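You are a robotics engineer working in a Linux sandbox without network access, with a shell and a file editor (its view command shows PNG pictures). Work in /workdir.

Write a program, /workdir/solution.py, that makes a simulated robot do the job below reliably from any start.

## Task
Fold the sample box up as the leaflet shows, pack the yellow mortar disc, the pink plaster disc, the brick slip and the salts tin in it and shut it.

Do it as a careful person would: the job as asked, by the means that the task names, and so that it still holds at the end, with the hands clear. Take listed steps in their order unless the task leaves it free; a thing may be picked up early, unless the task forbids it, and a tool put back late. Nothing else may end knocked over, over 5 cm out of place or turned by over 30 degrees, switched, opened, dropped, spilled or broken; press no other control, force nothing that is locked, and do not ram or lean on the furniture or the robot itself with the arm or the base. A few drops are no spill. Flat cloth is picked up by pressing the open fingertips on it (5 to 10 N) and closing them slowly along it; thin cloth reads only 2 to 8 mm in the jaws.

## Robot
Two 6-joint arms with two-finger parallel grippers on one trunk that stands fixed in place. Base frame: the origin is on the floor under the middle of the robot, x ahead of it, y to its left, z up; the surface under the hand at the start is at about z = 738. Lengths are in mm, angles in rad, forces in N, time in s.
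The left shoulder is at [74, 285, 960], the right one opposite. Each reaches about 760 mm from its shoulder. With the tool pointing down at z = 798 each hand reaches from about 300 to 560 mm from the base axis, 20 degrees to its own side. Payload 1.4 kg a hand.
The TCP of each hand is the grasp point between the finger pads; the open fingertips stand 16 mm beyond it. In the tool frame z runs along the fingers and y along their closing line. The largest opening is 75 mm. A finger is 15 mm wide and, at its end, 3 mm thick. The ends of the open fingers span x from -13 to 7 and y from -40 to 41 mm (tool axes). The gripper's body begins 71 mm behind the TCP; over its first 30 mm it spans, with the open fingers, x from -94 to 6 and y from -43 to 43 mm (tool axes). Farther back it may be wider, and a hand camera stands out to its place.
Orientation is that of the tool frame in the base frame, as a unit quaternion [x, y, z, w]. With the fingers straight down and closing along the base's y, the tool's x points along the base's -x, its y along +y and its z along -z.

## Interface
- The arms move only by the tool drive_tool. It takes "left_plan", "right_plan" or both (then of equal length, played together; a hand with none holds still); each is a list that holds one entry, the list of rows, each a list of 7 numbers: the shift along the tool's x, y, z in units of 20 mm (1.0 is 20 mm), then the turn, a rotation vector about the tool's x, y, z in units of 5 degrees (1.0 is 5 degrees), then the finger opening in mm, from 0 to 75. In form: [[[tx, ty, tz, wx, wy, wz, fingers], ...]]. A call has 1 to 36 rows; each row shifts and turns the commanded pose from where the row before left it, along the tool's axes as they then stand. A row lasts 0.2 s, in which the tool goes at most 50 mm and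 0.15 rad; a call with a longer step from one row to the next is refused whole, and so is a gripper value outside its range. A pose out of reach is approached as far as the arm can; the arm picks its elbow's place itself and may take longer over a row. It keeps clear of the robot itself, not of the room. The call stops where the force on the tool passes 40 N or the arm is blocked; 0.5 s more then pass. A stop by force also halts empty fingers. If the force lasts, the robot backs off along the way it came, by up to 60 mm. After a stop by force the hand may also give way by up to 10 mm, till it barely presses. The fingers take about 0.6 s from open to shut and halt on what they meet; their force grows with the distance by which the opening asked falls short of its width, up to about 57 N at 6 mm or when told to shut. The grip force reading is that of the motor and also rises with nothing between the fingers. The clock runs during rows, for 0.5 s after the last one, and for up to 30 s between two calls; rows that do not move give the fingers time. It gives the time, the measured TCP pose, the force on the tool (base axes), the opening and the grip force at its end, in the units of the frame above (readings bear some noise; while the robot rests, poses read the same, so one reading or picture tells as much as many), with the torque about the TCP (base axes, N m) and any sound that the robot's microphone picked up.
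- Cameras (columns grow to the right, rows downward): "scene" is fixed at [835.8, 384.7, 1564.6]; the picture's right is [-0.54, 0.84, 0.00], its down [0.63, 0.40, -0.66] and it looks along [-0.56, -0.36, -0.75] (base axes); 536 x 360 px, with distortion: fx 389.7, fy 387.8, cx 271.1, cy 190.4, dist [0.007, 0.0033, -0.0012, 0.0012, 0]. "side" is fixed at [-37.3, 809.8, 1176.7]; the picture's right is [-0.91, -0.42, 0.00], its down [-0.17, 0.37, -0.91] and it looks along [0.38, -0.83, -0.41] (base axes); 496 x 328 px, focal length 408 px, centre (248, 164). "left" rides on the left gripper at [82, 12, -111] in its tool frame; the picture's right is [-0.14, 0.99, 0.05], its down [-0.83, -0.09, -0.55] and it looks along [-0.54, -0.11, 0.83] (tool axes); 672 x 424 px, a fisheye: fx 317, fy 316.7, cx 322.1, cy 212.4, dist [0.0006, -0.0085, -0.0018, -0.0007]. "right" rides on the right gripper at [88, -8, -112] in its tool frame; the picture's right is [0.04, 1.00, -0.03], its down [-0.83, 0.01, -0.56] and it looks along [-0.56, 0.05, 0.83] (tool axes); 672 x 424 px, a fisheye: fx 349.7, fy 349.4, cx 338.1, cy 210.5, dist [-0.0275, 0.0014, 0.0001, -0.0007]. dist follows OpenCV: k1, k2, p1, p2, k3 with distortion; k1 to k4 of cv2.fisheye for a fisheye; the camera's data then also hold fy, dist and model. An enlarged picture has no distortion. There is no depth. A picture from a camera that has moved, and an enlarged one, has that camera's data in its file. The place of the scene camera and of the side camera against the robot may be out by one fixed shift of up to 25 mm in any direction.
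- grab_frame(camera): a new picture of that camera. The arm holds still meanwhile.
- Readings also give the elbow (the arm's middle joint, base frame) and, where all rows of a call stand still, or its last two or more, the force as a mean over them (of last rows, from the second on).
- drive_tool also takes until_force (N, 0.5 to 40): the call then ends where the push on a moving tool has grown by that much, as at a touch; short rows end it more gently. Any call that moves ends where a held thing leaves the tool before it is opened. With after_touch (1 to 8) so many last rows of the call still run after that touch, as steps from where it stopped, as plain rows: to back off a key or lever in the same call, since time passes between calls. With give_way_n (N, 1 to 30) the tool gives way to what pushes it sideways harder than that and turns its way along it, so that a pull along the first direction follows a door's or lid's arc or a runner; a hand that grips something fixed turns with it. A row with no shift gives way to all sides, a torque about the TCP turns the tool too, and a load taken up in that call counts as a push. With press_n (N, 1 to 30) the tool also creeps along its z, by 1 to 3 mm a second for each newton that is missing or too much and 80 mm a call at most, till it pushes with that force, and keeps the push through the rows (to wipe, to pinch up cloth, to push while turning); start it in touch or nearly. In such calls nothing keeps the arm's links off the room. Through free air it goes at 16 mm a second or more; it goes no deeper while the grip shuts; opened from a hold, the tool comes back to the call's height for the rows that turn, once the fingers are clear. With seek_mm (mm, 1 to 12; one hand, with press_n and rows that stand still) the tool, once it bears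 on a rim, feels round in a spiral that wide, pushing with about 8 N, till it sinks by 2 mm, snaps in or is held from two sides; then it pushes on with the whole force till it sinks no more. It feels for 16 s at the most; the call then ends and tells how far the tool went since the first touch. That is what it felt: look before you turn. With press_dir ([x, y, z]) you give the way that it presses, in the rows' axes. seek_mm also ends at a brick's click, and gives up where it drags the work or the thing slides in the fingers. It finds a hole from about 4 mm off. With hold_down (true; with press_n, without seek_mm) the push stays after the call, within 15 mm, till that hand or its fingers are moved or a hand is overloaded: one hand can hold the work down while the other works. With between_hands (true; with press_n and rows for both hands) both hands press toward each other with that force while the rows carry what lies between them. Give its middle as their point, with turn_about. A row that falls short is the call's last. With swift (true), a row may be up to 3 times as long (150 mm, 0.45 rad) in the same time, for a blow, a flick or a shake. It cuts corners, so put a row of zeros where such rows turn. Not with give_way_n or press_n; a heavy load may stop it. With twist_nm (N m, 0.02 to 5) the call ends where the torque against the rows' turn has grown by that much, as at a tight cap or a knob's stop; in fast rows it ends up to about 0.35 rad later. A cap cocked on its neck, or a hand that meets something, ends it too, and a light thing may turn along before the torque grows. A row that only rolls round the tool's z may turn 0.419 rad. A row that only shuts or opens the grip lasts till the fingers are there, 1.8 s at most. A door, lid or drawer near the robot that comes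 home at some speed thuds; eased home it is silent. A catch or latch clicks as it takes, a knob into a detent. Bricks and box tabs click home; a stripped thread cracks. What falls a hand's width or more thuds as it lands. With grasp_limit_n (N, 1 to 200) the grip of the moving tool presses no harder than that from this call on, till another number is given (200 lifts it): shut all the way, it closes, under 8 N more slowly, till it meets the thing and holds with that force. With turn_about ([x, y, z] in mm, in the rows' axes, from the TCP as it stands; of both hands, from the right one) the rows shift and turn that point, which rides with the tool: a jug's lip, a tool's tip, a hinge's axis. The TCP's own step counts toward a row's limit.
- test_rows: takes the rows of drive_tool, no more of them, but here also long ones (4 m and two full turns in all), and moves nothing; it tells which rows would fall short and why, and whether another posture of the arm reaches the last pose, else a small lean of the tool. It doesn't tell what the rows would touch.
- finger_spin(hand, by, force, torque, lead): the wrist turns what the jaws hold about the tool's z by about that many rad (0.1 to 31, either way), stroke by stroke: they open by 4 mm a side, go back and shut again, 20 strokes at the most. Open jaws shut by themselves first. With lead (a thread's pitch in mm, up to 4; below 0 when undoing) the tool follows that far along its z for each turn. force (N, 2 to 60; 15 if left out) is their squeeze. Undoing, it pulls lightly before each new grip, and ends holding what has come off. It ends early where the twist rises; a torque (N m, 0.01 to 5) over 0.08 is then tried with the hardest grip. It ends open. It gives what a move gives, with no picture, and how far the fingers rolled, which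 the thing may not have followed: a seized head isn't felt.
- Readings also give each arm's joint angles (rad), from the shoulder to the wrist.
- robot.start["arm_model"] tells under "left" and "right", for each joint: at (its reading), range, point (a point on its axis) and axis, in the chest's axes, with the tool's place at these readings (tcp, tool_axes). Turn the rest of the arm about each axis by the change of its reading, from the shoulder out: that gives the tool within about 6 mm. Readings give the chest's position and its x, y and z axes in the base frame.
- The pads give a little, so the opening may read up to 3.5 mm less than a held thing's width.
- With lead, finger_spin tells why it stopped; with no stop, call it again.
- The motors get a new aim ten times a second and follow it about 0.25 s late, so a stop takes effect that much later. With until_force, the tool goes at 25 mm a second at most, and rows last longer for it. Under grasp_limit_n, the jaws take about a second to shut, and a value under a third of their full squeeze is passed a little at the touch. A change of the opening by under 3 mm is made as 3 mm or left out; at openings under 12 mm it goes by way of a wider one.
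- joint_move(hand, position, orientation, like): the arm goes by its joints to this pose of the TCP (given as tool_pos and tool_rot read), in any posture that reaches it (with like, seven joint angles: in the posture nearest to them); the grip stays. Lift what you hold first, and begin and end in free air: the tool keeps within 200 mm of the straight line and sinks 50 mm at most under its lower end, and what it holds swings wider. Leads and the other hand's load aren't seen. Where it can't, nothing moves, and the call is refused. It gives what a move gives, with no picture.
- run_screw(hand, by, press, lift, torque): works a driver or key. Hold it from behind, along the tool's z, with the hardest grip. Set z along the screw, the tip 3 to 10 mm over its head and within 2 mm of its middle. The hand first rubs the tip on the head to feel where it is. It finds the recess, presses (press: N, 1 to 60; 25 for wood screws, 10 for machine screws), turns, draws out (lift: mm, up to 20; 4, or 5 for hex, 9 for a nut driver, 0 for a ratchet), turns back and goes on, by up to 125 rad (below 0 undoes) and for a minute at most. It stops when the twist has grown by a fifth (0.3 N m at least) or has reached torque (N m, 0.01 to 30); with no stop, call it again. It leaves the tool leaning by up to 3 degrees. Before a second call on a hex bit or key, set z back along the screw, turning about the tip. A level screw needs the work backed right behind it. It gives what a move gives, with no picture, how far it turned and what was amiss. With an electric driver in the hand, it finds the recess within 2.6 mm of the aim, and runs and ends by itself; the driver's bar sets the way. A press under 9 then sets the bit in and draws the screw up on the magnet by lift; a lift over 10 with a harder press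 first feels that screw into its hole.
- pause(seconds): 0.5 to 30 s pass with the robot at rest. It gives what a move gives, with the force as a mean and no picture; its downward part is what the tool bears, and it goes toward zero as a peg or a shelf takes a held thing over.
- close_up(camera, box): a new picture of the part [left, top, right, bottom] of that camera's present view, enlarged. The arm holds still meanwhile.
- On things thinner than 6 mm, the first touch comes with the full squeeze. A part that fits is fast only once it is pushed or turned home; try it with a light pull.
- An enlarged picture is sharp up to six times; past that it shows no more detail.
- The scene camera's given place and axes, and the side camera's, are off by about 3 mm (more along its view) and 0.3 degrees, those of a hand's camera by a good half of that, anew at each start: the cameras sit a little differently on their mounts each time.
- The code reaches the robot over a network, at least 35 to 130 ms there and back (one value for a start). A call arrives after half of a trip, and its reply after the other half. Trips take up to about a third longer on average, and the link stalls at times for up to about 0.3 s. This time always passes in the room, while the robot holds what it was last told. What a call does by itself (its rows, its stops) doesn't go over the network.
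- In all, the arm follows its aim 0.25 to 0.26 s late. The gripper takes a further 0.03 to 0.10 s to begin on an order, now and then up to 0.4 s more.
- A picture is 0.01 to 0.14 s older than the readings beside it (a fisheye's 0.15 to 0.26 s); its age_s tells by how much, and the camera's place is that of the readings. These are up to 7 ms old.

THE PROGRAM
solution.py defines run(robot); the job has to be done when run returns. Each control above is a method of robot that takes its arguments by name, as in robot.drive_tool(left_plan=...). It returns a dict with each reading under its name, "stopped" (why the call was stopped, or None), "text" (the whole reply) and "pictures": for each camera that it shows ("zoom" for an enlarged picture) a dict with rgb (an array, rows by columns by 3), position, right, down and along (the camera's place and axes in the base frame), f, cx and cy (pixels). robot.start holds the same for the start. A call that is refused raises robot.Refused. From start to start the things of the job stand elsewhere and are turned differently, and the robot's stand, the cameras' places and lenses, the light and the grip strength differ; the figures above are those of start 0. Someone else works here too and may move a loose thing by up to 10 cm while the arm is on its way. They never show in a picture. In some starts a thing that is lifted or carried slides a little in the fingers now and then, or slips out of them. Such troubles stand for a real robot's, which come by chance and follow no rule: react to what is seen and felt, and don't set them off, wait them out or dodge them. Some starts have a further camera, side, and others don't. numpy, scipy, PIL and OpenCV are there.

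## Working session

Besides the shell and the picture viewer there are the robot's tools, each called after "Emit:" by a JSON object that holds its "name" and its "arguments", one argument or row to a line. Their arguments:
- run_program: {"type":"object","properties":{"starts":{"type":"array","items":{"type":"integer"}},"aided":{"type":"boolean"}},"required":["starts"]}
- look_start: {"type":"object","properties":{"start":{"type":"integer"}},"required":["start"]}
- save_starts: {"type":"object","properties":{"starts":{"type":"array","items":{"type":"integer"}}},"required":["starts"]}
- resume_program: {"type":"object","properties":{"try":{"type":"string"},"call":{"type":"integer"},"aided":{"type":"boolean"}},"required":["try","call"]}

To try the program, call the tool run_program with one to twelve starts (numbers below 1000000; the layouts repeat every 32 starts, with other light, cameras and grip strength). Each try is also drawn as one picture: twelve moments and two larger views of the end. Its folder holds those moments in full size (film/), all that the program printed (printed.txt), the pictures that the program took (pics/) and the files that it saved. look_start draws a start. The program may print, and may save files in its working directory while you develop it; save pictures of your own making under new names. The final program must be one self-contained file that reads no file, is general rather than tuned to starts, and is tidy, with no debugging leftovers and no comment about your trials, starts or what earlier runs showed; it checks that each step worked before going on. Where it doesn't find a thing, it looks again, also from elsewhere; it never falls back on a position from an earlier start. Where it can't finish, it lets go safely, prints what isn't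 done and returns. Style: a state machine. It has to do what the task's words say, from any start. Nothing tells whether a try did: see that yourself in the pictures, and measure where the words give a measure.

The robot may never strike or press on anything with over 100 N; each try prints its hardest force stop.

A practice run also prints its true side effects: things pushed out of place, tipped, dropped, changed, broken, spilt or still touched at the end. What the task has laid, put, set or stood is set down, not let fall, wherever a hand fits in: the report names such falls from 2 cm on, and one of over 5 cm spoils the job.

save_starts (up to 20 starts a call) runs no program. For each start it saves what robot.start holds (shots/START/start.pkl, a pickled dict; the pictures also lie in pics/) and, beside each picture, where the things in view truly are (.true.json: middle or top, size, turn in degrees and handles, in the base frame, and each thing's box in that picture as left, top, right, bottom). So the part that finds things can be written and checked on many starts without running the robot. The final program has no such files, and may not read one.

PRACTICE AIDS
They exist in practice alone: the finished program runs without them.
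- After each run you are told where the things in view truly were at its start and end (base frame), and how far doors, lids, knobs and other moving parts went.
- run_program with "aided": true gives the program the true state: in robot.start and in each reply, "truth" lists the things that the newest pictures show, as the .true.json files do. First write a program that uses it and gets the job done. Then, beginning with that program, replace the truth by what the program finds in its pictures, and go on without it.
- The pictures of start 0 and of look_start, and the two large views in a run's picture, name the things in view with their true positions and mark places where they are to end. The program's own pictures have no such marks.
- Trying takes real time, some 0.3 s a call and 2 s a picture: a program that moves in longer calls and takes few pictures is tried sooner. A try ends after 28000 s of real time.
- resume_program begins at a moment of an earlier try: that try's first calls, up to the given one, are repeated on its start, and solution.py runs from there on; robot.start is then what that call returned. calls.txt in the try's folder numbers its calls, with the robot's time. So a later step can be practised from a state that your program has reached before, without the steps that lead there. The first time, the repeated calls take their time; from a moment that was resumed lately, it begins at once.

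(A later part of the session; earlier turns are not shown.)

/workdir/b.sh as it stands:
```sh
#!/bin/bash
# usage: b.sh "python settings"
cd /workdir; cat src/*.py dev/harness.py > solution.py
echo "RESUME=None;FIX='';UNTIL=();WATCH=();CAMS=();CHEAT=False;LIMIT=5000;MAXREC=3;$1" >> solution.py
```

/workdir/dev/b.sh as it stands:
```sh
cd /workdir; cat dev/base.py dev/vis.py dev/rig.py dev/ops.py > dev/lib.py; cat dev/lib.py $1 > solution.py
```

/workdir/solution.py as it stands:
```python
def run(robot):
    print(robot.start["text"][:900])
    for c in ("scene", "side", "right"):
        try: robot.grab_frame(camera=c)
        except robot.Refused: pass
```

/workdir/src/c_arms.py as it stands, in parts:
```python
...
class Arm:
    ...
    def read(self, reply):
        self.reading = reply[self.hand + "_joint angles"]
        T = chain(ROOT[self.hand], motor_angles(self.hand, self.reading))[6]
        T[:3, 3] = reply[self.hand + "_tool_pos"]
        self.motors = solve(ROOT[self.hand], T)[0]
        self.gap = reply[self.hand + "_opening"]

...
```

View /workdir/dev/m.png

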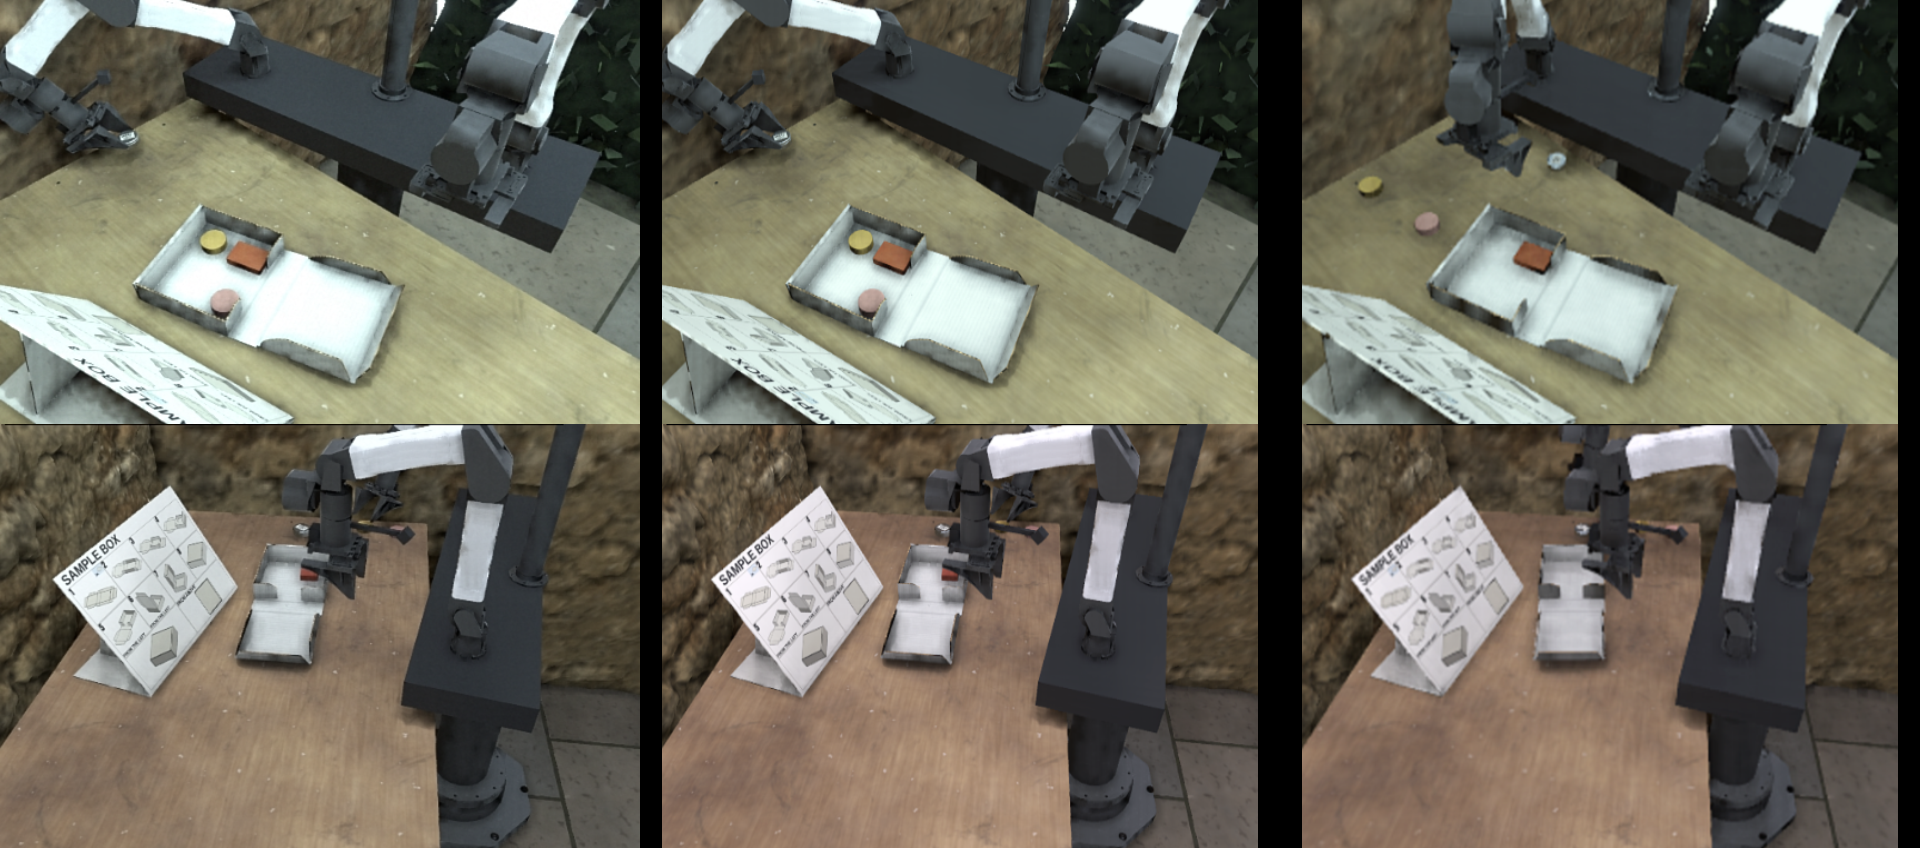

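```bash
cd /workdir; ./b.sh "MAXREC=10;LIMIT=4500"; python3 -c "import ast;ast.parse(open('solution.py').read())"
```

```text
(no output)
```

Emit:
{"name": "run_program", "arguments": {
  "starts": [103,116,23,106,118,47,109,102],
  "aided": true
}}

```text
start 103: the program ran to its end; ended at 1430 s after 665 calls; force stops 0; side effects: none; picture: runs/092_start103/film.png
truly, at the start (base frame, mm): sample box middle [293.0, 232.0, 750.0], turned -2.0 degrees; yellow mortar disc middle [326.0, -119.0, 758.0], turned -100.0 degrees; sample box inside top [293.0, 234.0, 752.0], turned -2.0 degrees; pink plaster disc middle [389.0, -104.0, 758.0], turned -73.0 degrees; brick slip middle [466.0, 31.0, 758.0], turned -6.0 degrees; salts tin middle [545.0, 118.0, 759.0], turned -173.0 degrees; sample box inner wall middle [288.0, 55.0, 750.0], turned to 0.0 degrees (shut 90.0, open 0.0); sample box wall top middle [289.0, 83.0, 750.0], turned to -0.0 degrees (shut 90.0, open 0.0); sample box front wall middle [290.0, 111.0, 750.0], turned to -0.0 degrees (shut 90.0, open 0.0); sample box left side middle [180.0, 236.0, 750.0], turned to 0.0 degrees (shut 90.0, open 0.0); sample box left front ear middle [177.0, 116.0, 750.0], turned to -0.0 degrees (shut 90.0, open 0.0); sample box right side middle [406.0, 229.0, 750.0], turned to 0.0 degrees (shut 90.0, open 0.0); sample box right front ear middle [403.0, 110.0, 750.0], turned to -0.0 degrees (shut 90.0, open 0.0); sample box back wall middle [297.0, 353.0, 750.0], turned to -0.0 degrees (shut 90.0, open 0.0); sample box left back ear middle [184.0, 356.0, 750.0], turned to 0.0 degrees (shut 90.0, open 0.0); sample box right back ear middle [409.0, 349.0, 750.0], turned to 0.0 degrees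 (shut 90.0, open 0.0)
truly, at the end (base frame, mm): sample box middle [526.0, 18.0, 750.0], turned 9.0 degrees; yellow mortar disc middle [476.0, 58.0, 761.0], turned 179.0 degrees; sample box inside top [526.0, 20.0, 752.0], turned 9.0 degrees; pink plaster disc middle [576.0, -28.0, 761.0], turned -79.0 degrees; brick slip middle [495.0, -26.0, 761.0], turned 100.0 degrees; salts tin middle [546.0, 75.0, 762.0], turned -165.0 degrees; sample box left back ear middle [453.0, 100.0, 775.0], turned to 89.6 degrees (shut 90.0, open 0.0); sample box back wall middle [511.0, 113.0, 776.0], turned to 87.7 degrees (shut 90.0, open 0.0); sample box wall top middle [540.0, -73.0, 802.0], turned to 80.6 degrees (shut 90.0, open 0.0); sample box left lid wing middle [445.0, 10.0, 778.0], turned to 96.0 degrees (shut 90.0, open 0.0); sample box front wall middle [541.0, -77.0, 776.0], turned to 89.5 degrees (shut 90.0, open 0.0); sample box left side middle [440.0, 4.0, 776.0], turned to 90.8 degrees (shut 90.0, open 0.0); sample box right back ear middle [570.0, 118.0, 776.0], turned to 89.5 degrees (shut 90.0, open 0.0); sample box inner wall middle [540.0, -70.0, 777.0], turned to 98.5 degrees (shut 90.0, open 0.0); sample box lid flap middle [539.0, -65.0, 774.0], turned to 85.3 degrees (shut 90.0, open 0.0); sample box lid middle [525.0, 25.0, 798.0], turned to 94.4 degrees (shut 90.0, open 0.0)
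truly, parts that move: sample box inner wall turns from 90 (shut) to 0 (open) degrees: 0 at the start, 0 to 110.2 on the way, 98.5 at the end; sample box wall top turns from 90 (shut) to 0 (open) degrees: -0 at the start, -0.9 to 97.8 on the way, 80.6 at the end; sample box front wall turns from 90 (shut) to 0 (open) degrees: -0 at the start, -0.1 to 90.7 on the way, 89.5 at the end; sample box left side turns from 90 (shut) to 0 (open) degrees: 0 at the start, 0 to 159.8 on the way, 90.8 at the end; sample box left front ear turns from 90 (shut) to 0 (open) degrees: -0 at the start, -75.5 to 172 on the way, 89.6 at the end; sample box right side turns from 90 (shut) to 0 (open) degrees: 0 at the start, 0 to 160.2 on the way, 90.4 at the end; sample box right front ear turns from 90 (shut) to 0 (open) degrees: -0 at the start, -76.7 to 172 on the way, 89.6 at the end; sample box back wall turns from 90 (shut) to 0 (open) degrees: -0 at the start, -0.3 to 90.7 on the way, 87.7 at the end
665 done real=1633 {'cing the box': 2, 'packing': 5}

start 116: the program ran to its end; ended at 1174 s after 590 calls; force stops 0; side effects: none; picture: runs/092_start116/film.png
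truly, at the start (base frame, mm): sample box middle [443.0, 61.0, 740.0], turned 7.0 degrees; yellow mortar disc middle [240.0, -47.0, 747.0], turned 73.0 degrees; sample box inside top [443.0, 62.0, 741.0], turned 7.0 degrees; pink plaster disc middle [504.0, -267.0, 747.0], turned 70.0 degrees; brick slip middle [308.0, -179.0, 747.0], turned 107.0 degrees; salts tin middle [200.0, -149.0, 748.0], turned -157.0 degrees; sample box left side middle [316.0, 45.0, 740.0], turned to 0.0 degrees (shut 90.0, open 0.0); sample box left back ear middle [302.0, 160.0, 740.0], turned to 0.0 degrees (shut 90.0, open 0.0); sample box left front ear middle [330.0, -72.0, 740.0], turned to -0.0 degrees (shut 90.0, open 0.0); sample box inner wall middle [463.0, -109.0, 740.0], turned to 0.0 degrees (shut 90.0, open 0.0); sample box back wall middle [430.0, 175.0, 740.0], turned to -0.0 degrees (shut 90.0, open 0.0); sample box front wall middle [457.0, -54.0, 740.0], turned to -0.0 degrees (shut 90.0, open 0.0); sample box wall top middle [460.0, -82.0, 740.0], turned to -0.0 degrees (shut 90.0, open 0.0); sample box left lid wing middle [299.0, 274.0, 740.0], turned to 0.0 degrees (shut 90.0, open 0.0); sample box lid middle [417.0, 285.0, 740.0], turned to 0.0 degrees (shut 90.0, open 0.0); sample box right side middle [571.0, 76.0, 740.0], turned to 0.0 degrees (shut 90.0, open 0.0)
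truly, at the end (base frame, mm): sample box middle [481.0, -35.0, 740.0], turned 8.0 degrees; yellow mortar disc middle [539.0, -69.0, 750.0], turned 37.0 degrees; sample box inside top [480.0, -34.0, 741.0], turned 8.0 degrees; pink plaster disc middle [429.0, -86.0, 750.0], turned 95.0 degrees; brick slip middle [422.0, -5.0, 750.0], turned 99.0 degrees; salts tin middle [525.0, 24.0, 751.0], turned -132.0 degrees; sample box wall top middle [493.0, -122.0, 789.0], turned to 81.1 degrees (shut 90.0, open 0.0); sample box left side middle [378.0, -50.0, 764.0], turned to 91.4 degrees (shut 90.0, open 0.0); sample box front wall middle [494.0, -125.0, 764.0], turned to 89.5 degrees (shut 90.0, open 0.0); sample box left back ear middle [393.0, 40.0, 763.0], turned to 89.5 degrees (shut 90.0, open 0.0); sample box inner wall middle [493.0, -118.0, 766.0], turned to 98.0 degrees (shut 90.0, open 0.0); sample box left lid wing middle [385.0, -45.0, 767.0], turned to 102.3 degrees (shut 90.0, open 0.0); sample box lid flap middle [492.0, -114.0, 762.0], turned to 85.1 degrees (shut 90.0, open 0.0); sample box back wall middle [467.0, 56.0, 764.0], turned to 87.6 degrees (shut 90.0, open 0.0); sample box lid middle [480.0, -28.0, 785.0], turned to 94.6 degrees (shut 90.0, open 0.0); sample box right back ear middle [543.0, 62.0, 763.0], turned to 89.5 degrees (shut 90.0, open 0.0)
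truly, parts that move: sample box left side turns from 90 (shut) to 0 (open) degrees: 0 at the start, 0 to 160.2 on the way, 91.4 at the end; sample box left back ear turns from 90 (shut) to 0 (open) degrees: 0 at the start, -77 to 172 on the way, 89.5 at the end; sample box left front ear turns from 90 (shut) to 0 (open) degrees: -0 at the start, -77 to 172 on the way, 89.6 at the end; sample box inner wall turns from 90 (shut) to 0 (open) degrees: 0 at the start, 0 to 110.9 on the way, 98 at the end; sample box back wall turns from 90 (shut) to 0 (open) degrees: -0 at the start, -0.2 to 90.7 on the way, 87.6 at the end; sample box front wall turns from 90 (shut) to 0 (open) degrees: -0 at the start, -0.1 to 90.9 on the way, 89.5 at the end; sample box wall top turns from 90 (shut) to 0 (open) degrees: -0 at the start, -1.2 to 98.8 on the way, 81.1 at the end; sample box left lid wing turns from 90 (shut) to 0 (open) degrees: 0 at the start, 0 to 172 on the way, 102.3 at the end
590 done real=1293 {'packing': 6}

start 23: the program ran to its end; ended at 1197 s after 586 calls; force stops 0; side effects: none; picture: runs/092_start23/film.png
truly, at the start (base frame, mm): sample box middle [440.0, 117.0, 735.0], turned -4.0 degrees; yellow mortar disc middle [220.0, -47.0, 744.0], turned 143.0 degrees; sample box inside top [440.0, 118.0, 737.0], turned -4.0 degrees; pink plaster disc middle [289.0, -146.0, 744.0], turned -151.0 degrees; brick slip middle [524.0, -166.0, 743.0], turned 23.0 degrees; salts tin middle [414.0, -291.0, 744.0], turned -175.0 degrees; sample box left front ear middle [302.0, 3.0, 735.0], turned to -0.0 degrees (shut 90.0, open 0.0); sample box left side middle [311.0, 126.0, 735.0], turned to 0.0 degrees (shut 90.0, open 0.0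); sample box front wall middle [431.0, -6.0, 735.0], turned to -0.0 degrees (shut 90.0, open 0.0); sample box inner wall middle [426.0, -64.0, 735.0], turned to -0.0 degrees (shut 90.0, open 0.0); sample box left back ear middle [320.0, 248.0, 735.0], turned to 0.0 degrees (shut 90.0, open 0.0); sample box wall top middle [428.0, -35.0, 735.0], turned to -0.0 degrees (shut 90.0, open 0.0); sample box back wall middle [449.0, 239.0, 735.0], turned to -0.0 degrees (shut 90.0, open 0.0); sample box right front ear middle [560.0, -17.0, 735.0], turned to -0.0 degrees (shut 90.0, open 0.0); sample box right side middle [569.0, 107.0, 735.0], turned to 0.0 degrees (shut 90.0, open 0.0); sample box left lid wing middle [339.0, 368.0, 735.0], turned to 0.0 degrees (shut 90.0, open 0.0)
truly, at the end (base frame, mm): sample box middle [423.0, -66.0, 735.0], turned 0.0 degrees; sample box inside top [423.0, -65.0, 737.0], turned 0.0 degrees; pink plaster disc middle [479.0, -117.0, 747.0], turned -165.0 degrees; salts tin middle [367.0, -116.0, 747.0], turned -145.0 degrees; sample box wall top middle [422.0, -159.0, 788.0], turned to 86.7 degrees (shut 90.0, open 0.0); sample box front wall middle [422.0, -163.0, 762.0], turned to 89.5 degrees (shut 90.0, open 0.0); sample box inner wall middle [422.0, -156.0, 762.0], turned to 92.5 degrees (shut 90.0, open 0.0); sample box lid flap middle [422.0, -151.0, 759.0], turned to 85.5 degrees (shut 90.0, open 0.0); sample box left side middle [320.0, -66.0, 762.0], turned to 90.5 degrees (shut 90.0, open 0.0); sample box left lid wing middle [327.0, -62.0, 764.0], turned to 97.0 degrees (shut 90.0, open 0.0); sample box lid middle [423.0, -59.0, 784.0], turned to 94.3 degrees (shut 90.0, open 0.0); sample box left back ear middle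 [349.0, 27.0, 761.0], turned to 90.0 degrees (shut 90.0, open 0.0); sample box back wall middle [423.0, 31.0, 762.0], turned to 87.8 degrees (shut 90.0, open 0.0); sample box right lid wing middle [517.0, -62.0, 764.0], turned to 102.1 degrees (shut 90.0, open 0.0); sample box right side middle [525.0, -67.0, 762.0], turned to 91.4 degrees (shut 90.0, open 0.0); sample box right back ear middle [496.0, 26.0, 761.0], turned to 89.7 degrees (shut 90.0, open 0.0)
truly, parts that move: sample box left front ear turns from 90 (shut) to 0 (open) degrees: -0 at the start, -77.8 to 172 on the way, 89.6 at the end; sample box left side turns from 90 (shut) to 0 (open) degrees: 0 at the start, 0 to 160.6 on the way, 90.5 at the end; sample box front wall turns from 90 (shut) to 0 (open) degrees: -0 at the start, -0.1 to 90.7 on the way, 89.5 at the end; sample box inner wall turns from 90 (shut) to 0 (open) degrees: -0 at the start, -0 to 110.5 on the way, 92.5 at the end; sample box left back ear turns from 90 (shut) to 0 (open) degrees: 0 at the start, -75.8 to 172 on the way, 90 at the end; sample box wall top turns from 90 (shut) to 0 (open) degrees: -0 at the start, -0 to 98.2 on the way, 86.7 at the end; sample box back wall turns from 90 (shut) to 0 (open) degrees: -0 at the start, -0.2 to 90.6 on the way, 87.8 at the end; sample box right front ear turns from 90 (shut) to 0 (open) degrees: -0 at the start, -78.5 to 172 on the way, 89.6 at the end
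586 done real=1324 {'packing': 5}

start 106: the program ran to its end; ended at 1530 s after 773 calls; force stops 0; side effects: none; picture: runs/092_start106/film.png
truly, at the start (base frame, mm): sample box middle [485.0, 269.0, 747.0], turned 15.0 degrees; yellow mortar disc middle [704.0, 51.0, 754.0], turned -86.0 degrees; sample box inside top [485.0, 271.0, 748.0], turned 15.0 degrees; pink plaster disc middle [478.0, -128.0, 754.0], turned 21.0 degrees; brick slip middle [542.0, 0.0, 755.0], turned 13.0 degrees; salts tin middle [417.0, 14.0, 755.0], turned 43.0 degrees; sample box left side middle [371.0, 239.0, 747.0], turned to 0.0 degrees (shut 90.0, open 0.0); sample box left back ear middle [341.0, 353.0, 747.0], turned to 0.0 degrees (shut 90.0, open 0.0); sample box left front ear middle [400.0, 126.0, 747.0], turned to -0.0 degrees (shut 90.0, open 0.0); sample box back wall middle [456.0, 383.0, 747.0], turned to -0.0 degrees (shut 90.0, open 0.0); sample box front wall middle [515.0, 155.0, 747.0], turned to -0.0 degrees (shut 90.0, open 0.0); sample box wall top middle [522.0, 126.0, 747.0], turned to -0.0 degrees (shut 90.0, open 0.0); sample box left lid wing middle [322.0, 469.0, 747.0], turned to 0.0 degrees (shut 90.0, open 0.0); sample box inner wall middle [529.0, 99.0, 747.0], turned to -0.0 degrees (shut 90.0, open 0.0); sample box lid middle [427.0, 493.0, 747.0], turned to 0.0 degrees (shut 90.0, open 0.0); sample box right side middle [600.0, 299.0, 747.0], turned to 0.0 degrees (shut 90.0, open 0.0)
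truly, at the end (base frame, mm): sample box middle [524.0, 12.0, 747.0], turned 11.0 degrees; yellow mortar disc middle [541.0, 79.0, 757.0], turned -61.0 degrees; sample box inside top [524.0, 14.0, 748.0], turned 11.0 degrees; pink plaster disc middle [461.0, 60.0, 757.0], turned 62.0 degrees; brick slip middle [566.0, -17.0, 758.0], turned 10.0 degrees; salts tin middle [491.0, -40.0, 758.0], turned 40.0 degrees; sample box left back ear middle [444.0, 87.0, 773.0], turned to 90.0 degrees (shut 90.0, open 0.0); sample box back wall middle [506.0, 104.0, 773.0], turned to 87.9 degrees (shut 90.0, open 0.0); sample box wall top middle [541.0, -75.0, 799.0], turned to 79.3 degrees (shut 90.0, open 0.0); sample box left side middle [433.0, -6.0, 773.0], turned to 89.6 degrees (shut 90.0, open 0.0); sample box front wall middle [542.0, -79.0, 773.0], turned to 89.6 degrees (shut 90.0, open 0.0); sample box left lid wing middle [439.0, 0.0, 775.0], turned to 97.9 degrees (shut 90.0, open 0.0); sample box inner wall middle [541.0, -72.0, 774.0], turned to 99.8 degrees (shut 90.0, open 0.0); sample box right back ear middle [570.0, 112.0, 773.0], turned to 89.6 degrees (shut 90.0, open 0.0); sample box lid flap middle [540.0, -67.0, 770.0], turned to 85.5 degrees (shut 90.0, open 0.0); sample box lid middle [523.0, 19.0, 795.0], turned to 94.3 degrees (shut 90.0, open 0.0)
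truly, parts that move: sample box left side turns from 90 (shut) to 0 (open) degrees: 0 at the start, 0 to 151.6 on the way, 89.6 at the end; sample box left back ear turns from 90 (shut) to 0 (open) degrees: 0 at the start, -41.3 to 172 on the way, 90 at the end; sample box left front ear turns from 90 (shut) to 0 (open) degrees: -0 at the start, -48.4 to 172 on the way, 89.6 at the end; sample box back wall turns from 90 (shut) to 0 (open) degrees: -0 at the start, -0.3 to 90.5 on the way, 87.9 at the end; sample box front wall turns from 90 (shut) to 0 (open) degrees: -0 at the start, -0.1 to 90.7 on the way, 89.6 at the end; sample box wall top turns from 90 (shut) to 0 (open) degrees: -0 at the start, -1.1 to 98 on the way, 79.3 at the end; sample box left lid wing turns from 90 (shut) to 0 (open) degrees: 0 at the start, 0 to 165.3 on the way, 97.9 at the end; sample box inner wall turns from 90 (shut) to 0 (open) degrees: -0 at the start, -0 to 110.6 on the way, 99.8 at the end
While folding the sides: stopped in row 5 (right hand): the held thing left the tool; the commanded pose is now the measured one
While folding the sides: the right hand fell short of its way
While folding the sides: joint_move was refused: it found no way there; nothing moved
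LEANT 118 the right forearm leant on something, up to 4 N
While folding the sides: joint_move was refused: it found no way there; nothing moved
While folding the sides: joint_move was refused: it found no way there; nothing moved
While folding the sides: joint_move was refused: it found no way there; nothing moved
While folding the sides: joint_move was refused: it found no way there; nothing moved
While folding the sides: joint_move was refused: it found no way there; nothing moved
While packing the samples: the brick slip doesn't keep its place
767 done real=1614 {'ng the sideR': 3, 'recovering': 9, 'cing the box': 2, 'packing': 9}

start 118: the program ran to its end; ended at 1202 s after 593 calls; force stops 0; side effects: none; picture: runs/092_start118/film.png
truly, at the start (base frame, mm): sample box middle [453.0, 199.0, 748.0], turned 39.0 degrees; yellow mortar disc middle [317.0, -234.0, 756.0], turned -121.0 degrees; sample box inside top [452.0, 200.0, 750.0], turned 39.0 degrees; pink plaster disc middle [582.0, -28.0, 756.0], turned -10.0 degrees; brick slip middle [539.0, -201.0, 756.0], turned -62.0 degrees; salts tin middle [479.0, -76.0, 756.0], turned -48.0 degrees; sample box left back ear middle [284.0, 222.0, 748.0], turned to 0.0 degrees (shut 90.0, open 0.0); sample box left side middle [362.0, 125.0, 748.0], turned to 0.0 degrees (shut 90.0, open 0.0); sample box left front ear middle [438.0, 30.0, 748.0], turned to -0.0 degrees (shut 90.0, open 0.0); sample box back wall middle [374.0, 297.0, 748.0], turned to -0.0 degrees (shut 90.0, open 0.0); sample box left lid wing middle [213.0, 327.0, 748.0], turned to 0.0 degrees (shut 90.0, open 0.0); sample box lid middle [299.0, 391.0, 748.0], turned to -0.0 degrees (shut 90.0, open 0.0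); sample box front wall middle [532.0, 101.0, 748.0], turned to -0.0 degrees (shut 90.0, open 0.0); sample box wall top middle [552.0, 76.0, 748.0], turned to -0.0 degrees (shut 90.0, open 0.0); sample box right back ear middle [467.0, 369.0, 748.0], turned to 0.0 degrees (shut 90.0, open 0.0); sample box right side middle [545.0, 272.0, 748.0], turned to -0.0 degrees (shut 90.0, open 0.0)
truly, at the end (base frame, mm): sample box middle [459.0, -73.0, 748.0], turned -3.0 degrees; yellow mortar disc middle [420.0, -13.0, 759.0], turned -94.0 degrees; sample box inside top [459.0, -71.0, 750.0], turned -3.0 degrees; pink plaster disc middle [417.0, -116.0, 759.0], turned 2.0 degrees; salts tin middle [496.0, -14.0, 759.0], turned -22.0 degrees; sample box wall top middle [454.0, -168.0, 804.0], turned to 83.0 degrees (shut 90.0, open 0.0); sample box front wall middle [453.0, -171.0, 776.0], turned to 89.5 degrees (shut 90.0, open 0.0); sample box inner wall middle [454.0, -164.0, 777.0], turned to 96.2 degrees (shut 90.0, open 0.0); sample box lid flap middle [454.0, -159.0, 774.0], turned to 85.7 degrees (shut 90.0, open 0.0); sample box left side middle [370.0, -68.0, 776.0], turned to 90.7 degrees (shut 90.0, open 0.0); sample box left lid wing middle [378.0, -64.0, 779.0], turned to 101.8 degrees (shut 90.0, open 0.0); sample box lid middle [459.0, -66.0, 801.0], turned to 94.1 degrees (shut 90.0, open 0.0); sample box left back ear middle [404.0, 25.0, 776.0], turned to 89.6 degrees (shut 90.0, open 0.0); sample box back wall middle [464.0, 26.0, 776.0], turned to 87.9 degrees (shut 90.0, open 0.0); sample box right lid wing middle [539.0, -73.0, 779.0], turned to 102.2 degrees (shut 90.0, open 0.0); sample box right side middle [548.0, -77.0, 776.0], turned to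 90.4 degrees (shut 90.0, open 0.0)
truly, parts that move: sample box left back ear turns from 90 (shut) to 0 (open) degrees: 0 at the start, -77.9 to 172 on the way, 89.6 at the end; sample box left side turns from 90 (shut) to 0 (open) degrees: 0 at the start, 0 to 160.8 on the way, 90.7 at the end; sample box left front ear turns from 90 (shut) to 0 (open) degrees: -0 at the start, -78.2 to 172 on the way, 89.6 at the end; sample box back wall turns from 90 (shut) to 0 (open) degrees: -0 at the start, -0.2 to 90.6 on the way, 87.9 at the end; sample box left lid wing turns from 90 (shut) to 0 (open) degrees: 0 at the start, 0 to 171.2 on the way, 101.8 at the end; sample box lid turns from 90 (shut) to 0 (open) degrees: -0 at the start, -1.9 to 94.1 on the way, 94.1 at the end; sample box front wall turns from 90 (shut) to 0 (open) degrees: -0 at the start, -0.1 to 90.6 on the way, 89.5 at the end; sample box wall top turns from 90 (shut) to 0 (open) degrees: -0 at the start, -1.4 to 97.6 on the way, 83 at the end
593 done real=1330 {'packing': 5}

start 47: the program ran to its end; ended at 1202 s after 586 calls; force stops 0; side effects: none; picture: runs/092_start47/film.png
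truly, at the start (base frame, mm): sample box middle [444.0, 236.0, 744.0], turned 7.0 degrees; yellow mortar disc middle [481.0, -39.0, 752.0], turned -170.0 degrees; sample box inside top [444.0, 238.0, 745.0], turned 7.0 degrees; pink plaster disc middle [340.0, -127.0, 752.0], turned -56.0 degrees; brick slip middle [403.0, -27.0, 751.0], turned 17.0 degrees; salts tin middle [240.0, -91.0, 752.0], turned 172.0 degrees; sample box left side middle [329.0, 222.0, 744.0], turned to 0.0 degrees (shut 90.0, open 0.0); sample box left front ear middle [344.0, 99.0, 744.0], turned to -0.0 degrees (shut 90.0, open 0.0); sample box left back ear middle [314.0, 344.0, 744.0], turned to 0.0 degrees (shut 90.0, open 0.0); sample box front wall middle [459.0, 113.0, 744.0], turned to -0.0 degrees (shut 90.0, open 0.0); sample box wall top middle [463.0, 85.0, 744.0], turned to -0.0 degrees (shut 90.0, open 0.0); sample box inner wall middle [466.0, 58.0, 744.0], turned to 0.0 degrees (shut 90.0, open 0.0); sample box back wall middle [430.0, 359.0, 744.0], turned to -0.0 degrees (shut 90.0, open 0.0); sample box right side middle [560.0, 250.0, 744.0], turned to 0.0 degrees (shut 90.0, open 0.0); sample box right front ear middle [575.0, 127.0, 744.0], turned to -0.0 degrees (shut 90.0, open 0.0); sample box left lid wing middle [310.0, 467.0, 744.0], turned to 0.0 degrees (shut 90.0, open 0.0)
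truly, at the end (base frame, mm): sample box middle [489.0, -64.0, 744.0], turned 6.0 degrees; yellow mortar disc middle [435.0, -9.0, 755.0], turned -148.0 degrees; pink plaster disc middle [447.0, -121.0, 755.0], turned -48.0 degrees; brick slip middle [532.0, -108.0, 754.0], turned -86.0 degrees; salts tin middle [520.0, -1.0, 755.0], turned 149.0 degrees; sample box wall top middle [499.0, -159.0, 794.0], turned to 80.5 degrees (shut 90.0, open 0.0); sample box front wall middle [499.0, -163.0, 769.0], turned to 89.4 degrees (shut 90.0, open 0.0); sample box inner wall middle [499.0, -156.0, 770.0], turned to 98.5 degrees (shut 90.0, open 0.0); sample box left side middle [398.0, -73.0, 769.0], turned to 89.6 degrees (shut 90.0, open 0.0); sample box lid flap middle [498.0, -152.0, 766.0], turned to 86.8 degrees (shut 90.0, open 0.0); sample box left lid wing middle [403.0, -69.0, 770.0], turned to 93.1 degrees (shut 90.0, open 0.0); sample box left back ear middle [416.0, 23.0, 769.0], turned to 94.3 degrees (shut 90.0, open 0.0); sample box lid middle [489.0, -58.0, 790.0], turned to 93.2 degrees (shut 90.0, open 0.0); sample box back wall middle [479.0, 36.0, 769.0], turned to 88.8 degrees (shut 90.0, open 0.0); sample box right front ear middle [617.0, -157.0, 768.0], turned to -69.0 degrees (shut 90.0, open 0.0); sample box right back ear middle [544.0, 35.0, 768.0], turned to 97.7 degrees (shut 90.0, open 0.0)
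truly, parts that move: sample box left side turns from 90 (shut) to 0 (open) degrees: 0 at the start, 0 to 160.4 on the way, 89.6 at the end; sample box left front ear turns from 90 (shut) to 0 (open) degrees: -0 at the start, -77.4 to 172 on the way, 89.6 at the end; sample box left back ear turns from 90 (shut) to 0 (open) degrees: 0 at the start, -77.5 to 172 on the way, 94.3 at the end; sample box front wall turns from 90 (shut) to 0 (open) degrees: -0 at the start, -0.1 to 90 on the way, 89.4 at the end; sample box wall top turns from 90 (shut) to 0 (open) degrees: -0 at the start, -1 to 98.4 on the way, 80.5 at the end; sample box inner wall turns from 90 (shut) to 0 (open) degrees: 0 at the start, 0 to 110.1 on the way, 98.5 at the end; sample box back wall turns from 90 (shut) to 0 (open) degrees: -0 at the start, -0.1 to 90.7 on the way, 88.8 at the end; sample box right side turns from 90 (shut) to 0 (open) degrees: 0 at the start, 0 to 160.8 on the way, 89.7 at the end
586 done real=1347 {'packing': 5}

start 109: the program ran to its end; ended at 1519 s after 745 calls; force stops 0; side effects: none; picture: runs/092_start109/film.png
truly, at the start (base frame, mm): sample box middle [388.0, 280.0, 731.0], turned -10.0 degrees; yellow mortar disc middle [323.0, 11.0, 738.0], turned -59.0 degrees; sample box inside top [389.0, 282.0, 733.0], turned -10.0 degrees; pink plaster disc middle [340.0, -96.0, 738.0], turned 103.0 degrees; brick slip middle [441.0, -4.0, 740.0], turned 42.0 degrees; salts tin middle [544.0, -35.0, 739.0], turned -122.0 degrees; sample box left side middle [268.0, 302.0, 731.0], turned to 0.0 degrees (shut 90.0, open 0.0); sample box left front ear middle [249.0, 190.0, 731.0], turned to -0.0 degrees (shut 90.0, open 0.0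); sample box front wall middle [369.0, 169.0, 731.0], turned to -0.0 degrees (shut 90.0, open 0.0); sample box wall top middle [364.0, 141.0, 731.0], turned to -0.0 degrees (shut 90.0, open 0.0); sample box inner wall middle [359.0, 113.0, 731.0], turned to -0.0 degrees (shut 90.0, open 0.0); sample box left back ear middle [288.0, 412.0, 731.0], turned to 0.0 degrees (shut 90.0, open 0.0); sample box back wall middle [408.0, 392.0, 731.0], turned to -0.0 degrees (shut 90.0, open 0.0); sample box right side middle [508.0, 259.0, 731.0], turned to 0.0 degrees (shut 90.0, open 0.0); sample box right front ear middle [488.0, 147.0, 731.0], turned to -0.0 degrees (shut 90.0, open 0.0); sample box right back ear middle [528.0, 370.0, 731.0], turned to 0.0 degrees (shut 90.0, open 0.0)
truly, at the end (base frame, mm): sample box middle [441.0, -69.0, 731.0], turned 0.0 degrees; yellow mortar disc middle [494.0, -111.0, 741.0], turned -89.0 degrees; brick slip middle [482.0, -26.0, 743.0], turned 90.0 degrees; salts tin middle [395.0, -109.0, 742.0], turned 176.0 degrees; sample box wall top middle [441.0, -153.0, 783.0], turned to 81.7 degrees (shut 90.0, open 0.0); sample box front wall middle [441.0, -157.0, 757.0], turned to 89.5 degrees (shut 90.0, open 0.0); sample box lid flap middle [441.0, -145.0, 762.0], turned to 87.5 degrees (shut 90.0, open 0.0); sample box inner wall middle [441.0, -149.0, 758.0], turned to 97.4 degrees (shut 90.0, open 0.0); sample box left side middle [345.0, -69.0, 757.0], turned to 90.4 degrees (shut 90.0, open 0.0); sample box left lid wing middle [353.0, -66.0, 763.0], turned to 103.0 degrees (shut 90.0, open 0.0); sample box lid middle [441.0, -62.0, 783.0], turned to 92.1 degrees (shut 90.0, open 0.0); sample box left back ear middle [372.0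, 15.0, 757.0], turned to 89.5 degrees (shut 90.0, open 0.0); sample box back wall middle [440.0, 20.0, 757.0], turned to 87.5 degrees (shut 90.0, open 0.0); sample box right lid wing middle [528.0, -64.0, 763.0], turned to 103.0 degrees (shut 90.0, open 0.0); sample box right side middle [537.0, -68.0, 757.0], turned to 90.8 degrees (shut 90.0, open 0.0); sample box right back ear middle [508.0, 16.0, 756.0], turned to 89.5 degrees (shut 90.0, open 0.0)
truly, parts that move: sample box left side turns from 90 (shut) to 0 (open) degrees: 0 at the start, 0 to 158.8 on the way, 90.4 at the end; sample box left front ear turns from 90 (shut) to 0 (open) degrees: -0 at the start, -72.5 to 172 on the way, 89.6 at the end; sample box front wall turns from 90 (shut) to 0 (open) degrees: -0 at the start, -0.1 to 90.7 on the way, 89.5 at the end; sample box wall top turns from 90 (shut) to 0 (open) degrees: -0 at the start, -1.3 to 98.1 on the way, 81.7 at the end; sample box inner wall turns from 90 (shut) to 0 (open) degrees: -0 at the start, -0 to 110.7 on the way, 97.4 at the end; sample box left back ear turns from 90 (shut) to 0 (open) degrees: 0 at the start, -67.8 to 157 on the way, 89.5 at the end; sample box back wall turns from 90 (shut) to 0 (open) degrees: -0 at the start, -0.1 to 90.5 on the way, 87.5 at the end; sample box right side turns from 90 (shut) to 0 (open) degrees: 0 at the start, 0 to 160.5 on the way, 90.8 at the end
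While folding the wings: the finger lost the panel
While packing the samples: the yellow mortar disc doesn't keep its place
While packing the samples: the yellow mortar disc doesn't keep its place
745 done real=1688 {'ng the wingL': 2, 'recovering': 3, 'packing': 7, ' mortar disc': 3}

start 102: the program ran to its end; ended at 1413 s after 691 calls; force stops 0; side effects: none; picture: runs/092_start102/film.png
truly, at the start (base frame, mm): sample box middle [354.0, 275.0, 750.0], turned 24.0 degrees; yellow mortar disc middle [336.0, -40.0, 758.0], turned -167.0 degrees; sample box inside top [353.0, 276.0, 751.0], turned 24.0 degrees; pink plaster disc middle [414.0, -32.0, 758.0], turned 123.0 degrees; brick slip middle [274.0, 8.0, 757.0], turned 118.0 degrees; salts tin middle [500.0, -100.0, 758.0], turned 1.0 degrees; sample box left side middle [241.0, 224.0, 750.0], turned to 0.0 degrees (shut 90.0, open 0.0); sample box left front ear middle [294.0, 108.0, 750.0], turned to -0.0 degrees (shut 90.0, open 0.0); sample box front wall middle [407.0, 158.0, 750.0], turned to -0.0 degrees (shut 90.0, open 0.0); sample box wall top middle [419.0, 130.0, 750.0], turned to -0.0 degrees (shut 90.0, open 0.0); sample box inner wall middle [431.0, 103.0, 750.0], turned to 0.0 degrees (shut 90.0, open 0.0); sample box back wall middle [301.0, 391.0, 750.0], turned to -0.0 degrees (shut 90.0, open 0.0); sample box right side middle [466.0, 325.0, 750.0], turned to 0.0 degrees (shut 90.0, open 0.0); sample box left back ear middle [189.0, 339.0, 750.0], turned to 0.0 degrees (shut 90.0, open 0.0); sample box right front ear middle [518.0, 210.0, 750.0], turned to -0.0 degrees (shut 90.0, open 0.0); sample box right back ear middle [413.0, 441.0, 750.0],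 turned to 0.0 degrees (shut 90.0, open 0.0)
truly, at the end (base frame, mm): sample box middle [510.0, -13.0, 750.0], turned 8.0 degrees; yellow mortar disc middle [455.0, 41.0, 761.0], turned -172.0 degrees; sample box inside top [510.0, -11.0, 751.0], turned 8.0 degrees; pink plaster disc middle [566.0, -57.0, 761.0], turned 116.0 degrees; brick slip middle [471.0, -62.0, 760.0], turned 99.0 degrees; salts tin middle [543.0, 54.0, 761.0], turned 21.0 degrees; sample box left back ear middle [430.0, 74.0, 776.0], turned to 90.0 degrees (shut 90.0, open 0.0); sample box wall top middle [525.0, -110.0, 804.0], turned to 81.0 degrees (shut 90.0, open 0.0); sample box back wall middle [495.0, 88.0, 777.0], turned to 87.8 degrees (shut 90.0, open 0.0); sample box front wall middle [525.0, -114.0, 777.0], turned to 89.6 degrees (shut 90.0, open 0.0); sample box left side middle [415.0, -27.0, 777.0], turned to 90.9 degrees (shut 90.0, open 0.0); sample box inner wall middle [524.0, -107.0, 778.0], turned to 98.2 degrees (shut 90.0, open 0.0); sample box left lid wing middle [422.0, -22.0, 779.0], turned to 99.6 degrees (shut 90.0, open 0.0); sample box lid flap middle [523.0, -102.0, 775.0], turned to 85.7 degrees (shut 90.0, open 0.0); sample box right back ear middle [562.0, 93.0, 776.0], turned to 90.0 degrees (shut 90.0, open 0.0); sample box lid middle [509.0, -6.0, 800.0], turned to 94.1 degrees (shut 90.0, open 0.0)
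truly, parts that move: sample box left side turns from 90 (shut) to 0 (open) degrees: 0 at the start, 0 to 159.7 on the way, 90.9 at the end; sample box left front ear turns from 90 (shut) to 0 (open) degrees: -0 at the start, -74.9 to 172 on the way, 89.6 at the end; sample box front wall turns from 90 (shut) to 0 (open) degrees: -0 at the start, -0.1 to 90.7 on the way, 89.6 at the end; sample box wall top turns from 90 (shut) to 0 (open) degrees: -0 at the start, -0.1 to 98 on the way, 81 at the end; sample box inner wall turns from 90 (shut) to 0 (open) degrees: 0 at the start, 0 to 111 on the way, 98.2 at the end; sample box back wall turns from 90 (shut) to 0 (open) degrees: -0 at the start, -0.1 to 90.6 on the way, 87.8 at the end; sample box right side turns from 90 (shut) to 0 (open) degrees: 0 at the start, 0 to 161 on the way, 91.4 at the end; sample box left back ear turns from 90 (shut) to 0 (open) degrees: 0 at the start, -68.1 to 172 on the way, 90 at the end
691 done real=1525 {'cing the box': 2, 'packing': 5}
```

```bash
cd /workdir; grep -n "feR\|===\|plan\|!!" runs/092_start47/log.txt | cut -c1-190 | sed -n 1,75p
```

```text
1:0 === survey t=0 real=0
5:71 === sides t=138 real=111
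6:71 plan -0.6 left [460. 150.] 7 MOVE 40s
39:118 plan 1.0 left [460. 148.] 5 here 0s
69:156 === sides t=326 real=335
70:156 plan -1.0 left [385. 150.] 0 MOVE 21s
85:181 plan -2.2 left [387. 151.] 0 here 1s
106:206  swing_over+20 l[63  3 26] e[5 3 9] o75 sideR=136 feR=-3 beR=-3
107:207  swing_over+20 l[61  2 25] e[4 2 9] o75 sideR=139 feR=-8 beR=-8
108:208  swing_over+20 l[59  2 22] e[2 2 8] o75 sideR=143 feR=-18 beR=-18
109:209  swing_over+20 l[58  2 20] e[2 2 9] o75 sideR=147 feR=-28 beR=-28
110:210  swing_over+20 l[56  2 17] e[1 2 9] o75 sideR=151 feR=-40 beR=-41
111:211  swing_over+20 l[53  2 12] e[-2  2  4] o75 sideR=160 feR=-76 beR=-76
112:213  fold_flange+10 l[75  4 73] e[ 3  4 -2] o75 sideR=96 feR=-45 beR=-45
115:222 track [384. 152.] 1 q0.47/433 sideR:98 feR:0 beR:-44/-45 | 
116:222 === sides t=468 real=512
117:222 === ears t=468 real=512
118:222 plan 2.7 right [384. 152.] 1 here 0s
127:238 === ears t=503 real=548
128:238 plan 2.2 left [384. 152.] 1 here 0s
137:254 === ears t=540 real=589
138:254 plan 2.0 left [380. 152.] 1 here 0s
146:272 track [384. 149.] 1 q0.45/482 sideR:92 feR:88 beR:98/96 | 
147:272 === ears t=570 real=623
148:272 === front t=570 real=623
149:272 plan 2.3 right [415.  75.] 0 MOVE 0s
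156:288 plan 3.8 right [415.  76.] 0 here 0s
175:311  roll_front+14 r[  1 -74  58] e[ 1 -7 10] o37 front=90 top=48 inner=34 feR=-71
179:315  draw_in+9 r[  3 -90  14] e[3 3 4] o19 top=84 inner=80 sideR=85 feR=-64
180:316  draw_in+9 r[  3 -94  14] e[3 1 4] o9 feL=90 top=71 inner=110 feR=-66
190:325  leave_hold+2 l[-31  45  67] e[-1  0 -3] o0 feR=-64
192:330 === front t=677 real=745
193:330 === back t=677 real=745
194:330 plan 3.8 left [415.  76.] 0 here 0s
215:362 === back t=750 real=839
216:362 === wings t=750 real=839
217:362 plan -0.3 left [430.  25.] 10 MOVE 8s
224:376 plan 1.4 left [432.  23.] 10 here 0s
258:418 === wings t=864 real=975
259:418 plan -0.0 left [490. -50.] 10 MOVE 14s
266:432 plan 1.8 left [487. -51.] 10 here 1s
294:468 === wings t=972 real=1099
295:468 === line_up t=972 real=1099
296:468 plan 5.0 left [482. -53.] 7 here 0s
297:468 === pack t=972 real=1099
308:484 === pack t=1005 real=1130
320:505 === pack t=1046 real=1165
332:525 === pack t=1084 real=1202
344:545 === pack t=1124 real=1235
345:545 === shut t=1124 real=1235
346:545 plan 5.0 left [483. -53.] 7 here 0s
350:553  raise_lid+4 l[ 12 325   6] e[-2  1 -4] o0 feR=-67 lid=-2 box[ 2. -6. -1.]
377:584 track [486. -60.] 6 q0.37/303 back:88/89 lid:94/93 flap:78/87 | back=89 feR=-69 beR=98
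379:584 === shut t=1195 real=1344
380:584 === finish t=1195 real=1344
381:586 END {'sideL': 90, 'feL': 90, 'beL': 94, 'front': 89, 'top': 80, 'inner': 98, 'back': 89, 'sideR': 90, 'feR': -69, 'wingL': 93, 'lid': 93, 'beR': 98, 'flap': 87, 'wingR': 99}
382:!! 586 done real=1347 {'packing': 5}
```

```bash
cd /workdir; sed -n 5,75p runs/092_start106/log.txt | cut -c1-260; grep OVER runs/092_*/log.txt
```

```text
72 size [185.8 184.8  50.9   8.2   3.9] [476.8 269.2 750.3] 14 {'yello': array([692.,  53.]), 'pink ': array([ 466., -126.]), 'brick': array([532.,   2.]), 'salts': array([407.,  16.])}
72 === sides t=150 real=120
72 plan 0.0 left [445. 225.] 14 MOVE 18s
76 samples pink  [ 468. -129.]/[ 464. -128.]
80 samples pink  [ 468. -129.]/[ 464. -128.]
81  transfer+2 r[-113 -387   -1] e[-5 -1 -3] o69 
82  transfer+3 r[-111 -388   -2] e[-3 -2 -4] o51 
83  transfer+7 r[-170 -469   25] e[-4 -2 -2] o51 
84  transfer+8 r[-171 -471   23] e[-3 -2 -2] o51 
85  transfer+11 r[-169 -468   -2] e[-4 -1 -2] o51 
86  transfer+17 r[-169 -467   -2] e[-5  0 -2] o62 
87  rise+6 r[-167 -467   73] e[-2  0 -3] o62 
91 samples brick [537.  -3.]/[530.  -1.]
95 samples brick [538.  -4.]/[530.  -1.]
96  transfer+2 r[ -11 -277    2] e[-3  1 -2] o63 
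97  transfer+3 r[ -11 -278    0] e[-2  0 -4] o46 
98  transfer+7 r[ -20 -311   29] e[0 0 0] o22 
!! While folding the sides: stopped in row 5 (right hand): the held thing left the tool; the commanded pose is now the measured one
98 === recover t=200 real=175
99  let_go+6 l[-172   76  209] e[0 0 0] o75 
100  rise+6 l[-173   76  248] e[-1  0 -1] o75 
101  let_go+6 r[ -18 -311   20] e[ 1  0 -2] o0 
102  rise+6 r[ -19 -312   75] e[ 0 -1 -1] o0 
111 track [477. 269.] 14 q0.51/454 sideR:2 feR:0 beR:2 | 
111 === sides t=214 real=187
111 plan 0.0 left [445. 225.] 14 MOVE 11s
113 TEXT clock: 237.5 [ 1.  2. 14. 74. -1. -2.] [ 60.  59. -51.  62. -19.  41.]
!! While folding the sides: the right hand fell short of its way
113 === recover t=238 real=225
114  let_go+6 l[-177   76  209] e[-1  0  0] o75 
115 TEXT clock: 239.8 [ 1.  2. 14. 75. -2. -1.] [ 60.  58. -51.  61. -19.  41.]
115  rise+6 l[-178   76  209] e[ -2   0 -40] o75 
116 TEXT clock: 241.0 [ 1.  2. 14. 75. -2. -1.] [ 66.  65. -68.  68. -28.  46.]
116  let_go+6 r[-146  -44  148] e[ 0 31 27] o75 
!! While folding the sides: joint_move was refused: it found no way there; nothing moved
116 === recover t=241 real=227
117  let_go+6 l[-182   74  177] e[ -4  -2 -32] o75 
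!! LEANT 118 the right forearm leant on something, up to 4 N
118  rise+6 l[-180   76  205] e[ -2  -1 -44] o75 
119 TEXT clock: 245.1 [ 1.  2. 14. 74. -2. -1.] [ 66.  68. -74.  71. -28.  47.]
119  let_go+6 r[-147  -44  143] e[2 3 9] o75 
!! While folding the sides: joint_move was refused: it found no way there; nothing moved
119 === recover t=245 real=230
120  let_go+6 l[-182   72  176] e[ -2  -4 -29] o75 
121  rise+6 l[-181   75  202] e[ -1  -1 -44] o75 
122  let_go+6 r[-146  -45  143] e[2 2 9] o75 
123  rise+6 r[-146  -45  143] e[2 2 9] o75 
!! While folding the sides: joint_move was refused: it found no way there; nothing moved
123 === recover t=251 real=234
124  let_go+6 l[-182   65  178] e[ -1  -9 -25] o75 
125  rise+6 l[-184   72  201] e[ -3  -3 -43] o75 
126  let_go+6 r[-146  -49  140] e[2 2 6] o75 
127  rise+6 r[-146  -49  140] e[3 2 7] o75 
!! While folding the sides: joint_move was refused: it found no way there; nothing moved
127 === recover t=256 real=238
128  let_go+6 l[-185   64  172] e[ -1  -8 -28] o75 
129  rise+6 l[-188   72  196] e[ -3   0 -44] o75 
130  let_go+6 r[-144  -51  141] e[ 2  0 11] o75 
131  rise+6 r[-144  -51  141] e[ 2  0 11] o75 
!! While folding the sides: joint_move was refused: it found no way there; nothing moved
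131 === recover t=262 real=242
132  let_go+6 l[-187   62  170] e[ -1 -10 -28] o75 
133  rise+6 l[-188   69  196] e[ -2  -3 -41] o75 
134  let_go+6 r[-143  -57  145] e[ 2  0 12] o75 
135  rise+6 r[-143  -57  145] e[ 2  0 13] o75 
!! While folding the sides: joint_move was refused: it found no way there; nothing moved
135 === recover t=267 real=246
136  let_go+6 l[-187   58  171] e[  1 -11 -27] o75 
137  rise+6 l[-189   66  198] e[ -1  -3 -40] o75 
138  let_go+6 r[-145  -63  154] e[-1 -4  5] o75 
139  rise+6 r[-145  -63  154] e[-1 -4  5] o75 
runs/092_start102/log.txt:79 OVER 55
runs/092_start103/log.txt:78 OVER 53
runs/092_start103/log.txt:571 OVER 57
runs/092_start106/log.txt:28 OVER 60
runs/092_start109/log.txt:83 OVER 61
runs/092_start109/log.txt:128 OVER 68
runs/092_start116/log.txt:78 OVER 51
runs/092_start116/log.txt:468 OVER 58
runs/092_start116/log.txt:527 OVER 78
runs/092_start118/log.txt:79 OVER 61
runs/092_start118/log.txt:485 OVER 68
runs/092_start23/log.txt:136 OVER 72
runs/092_start47/log.txt:78 OVER 60
runs/092_start47/log.txt:89 OVER 63
```

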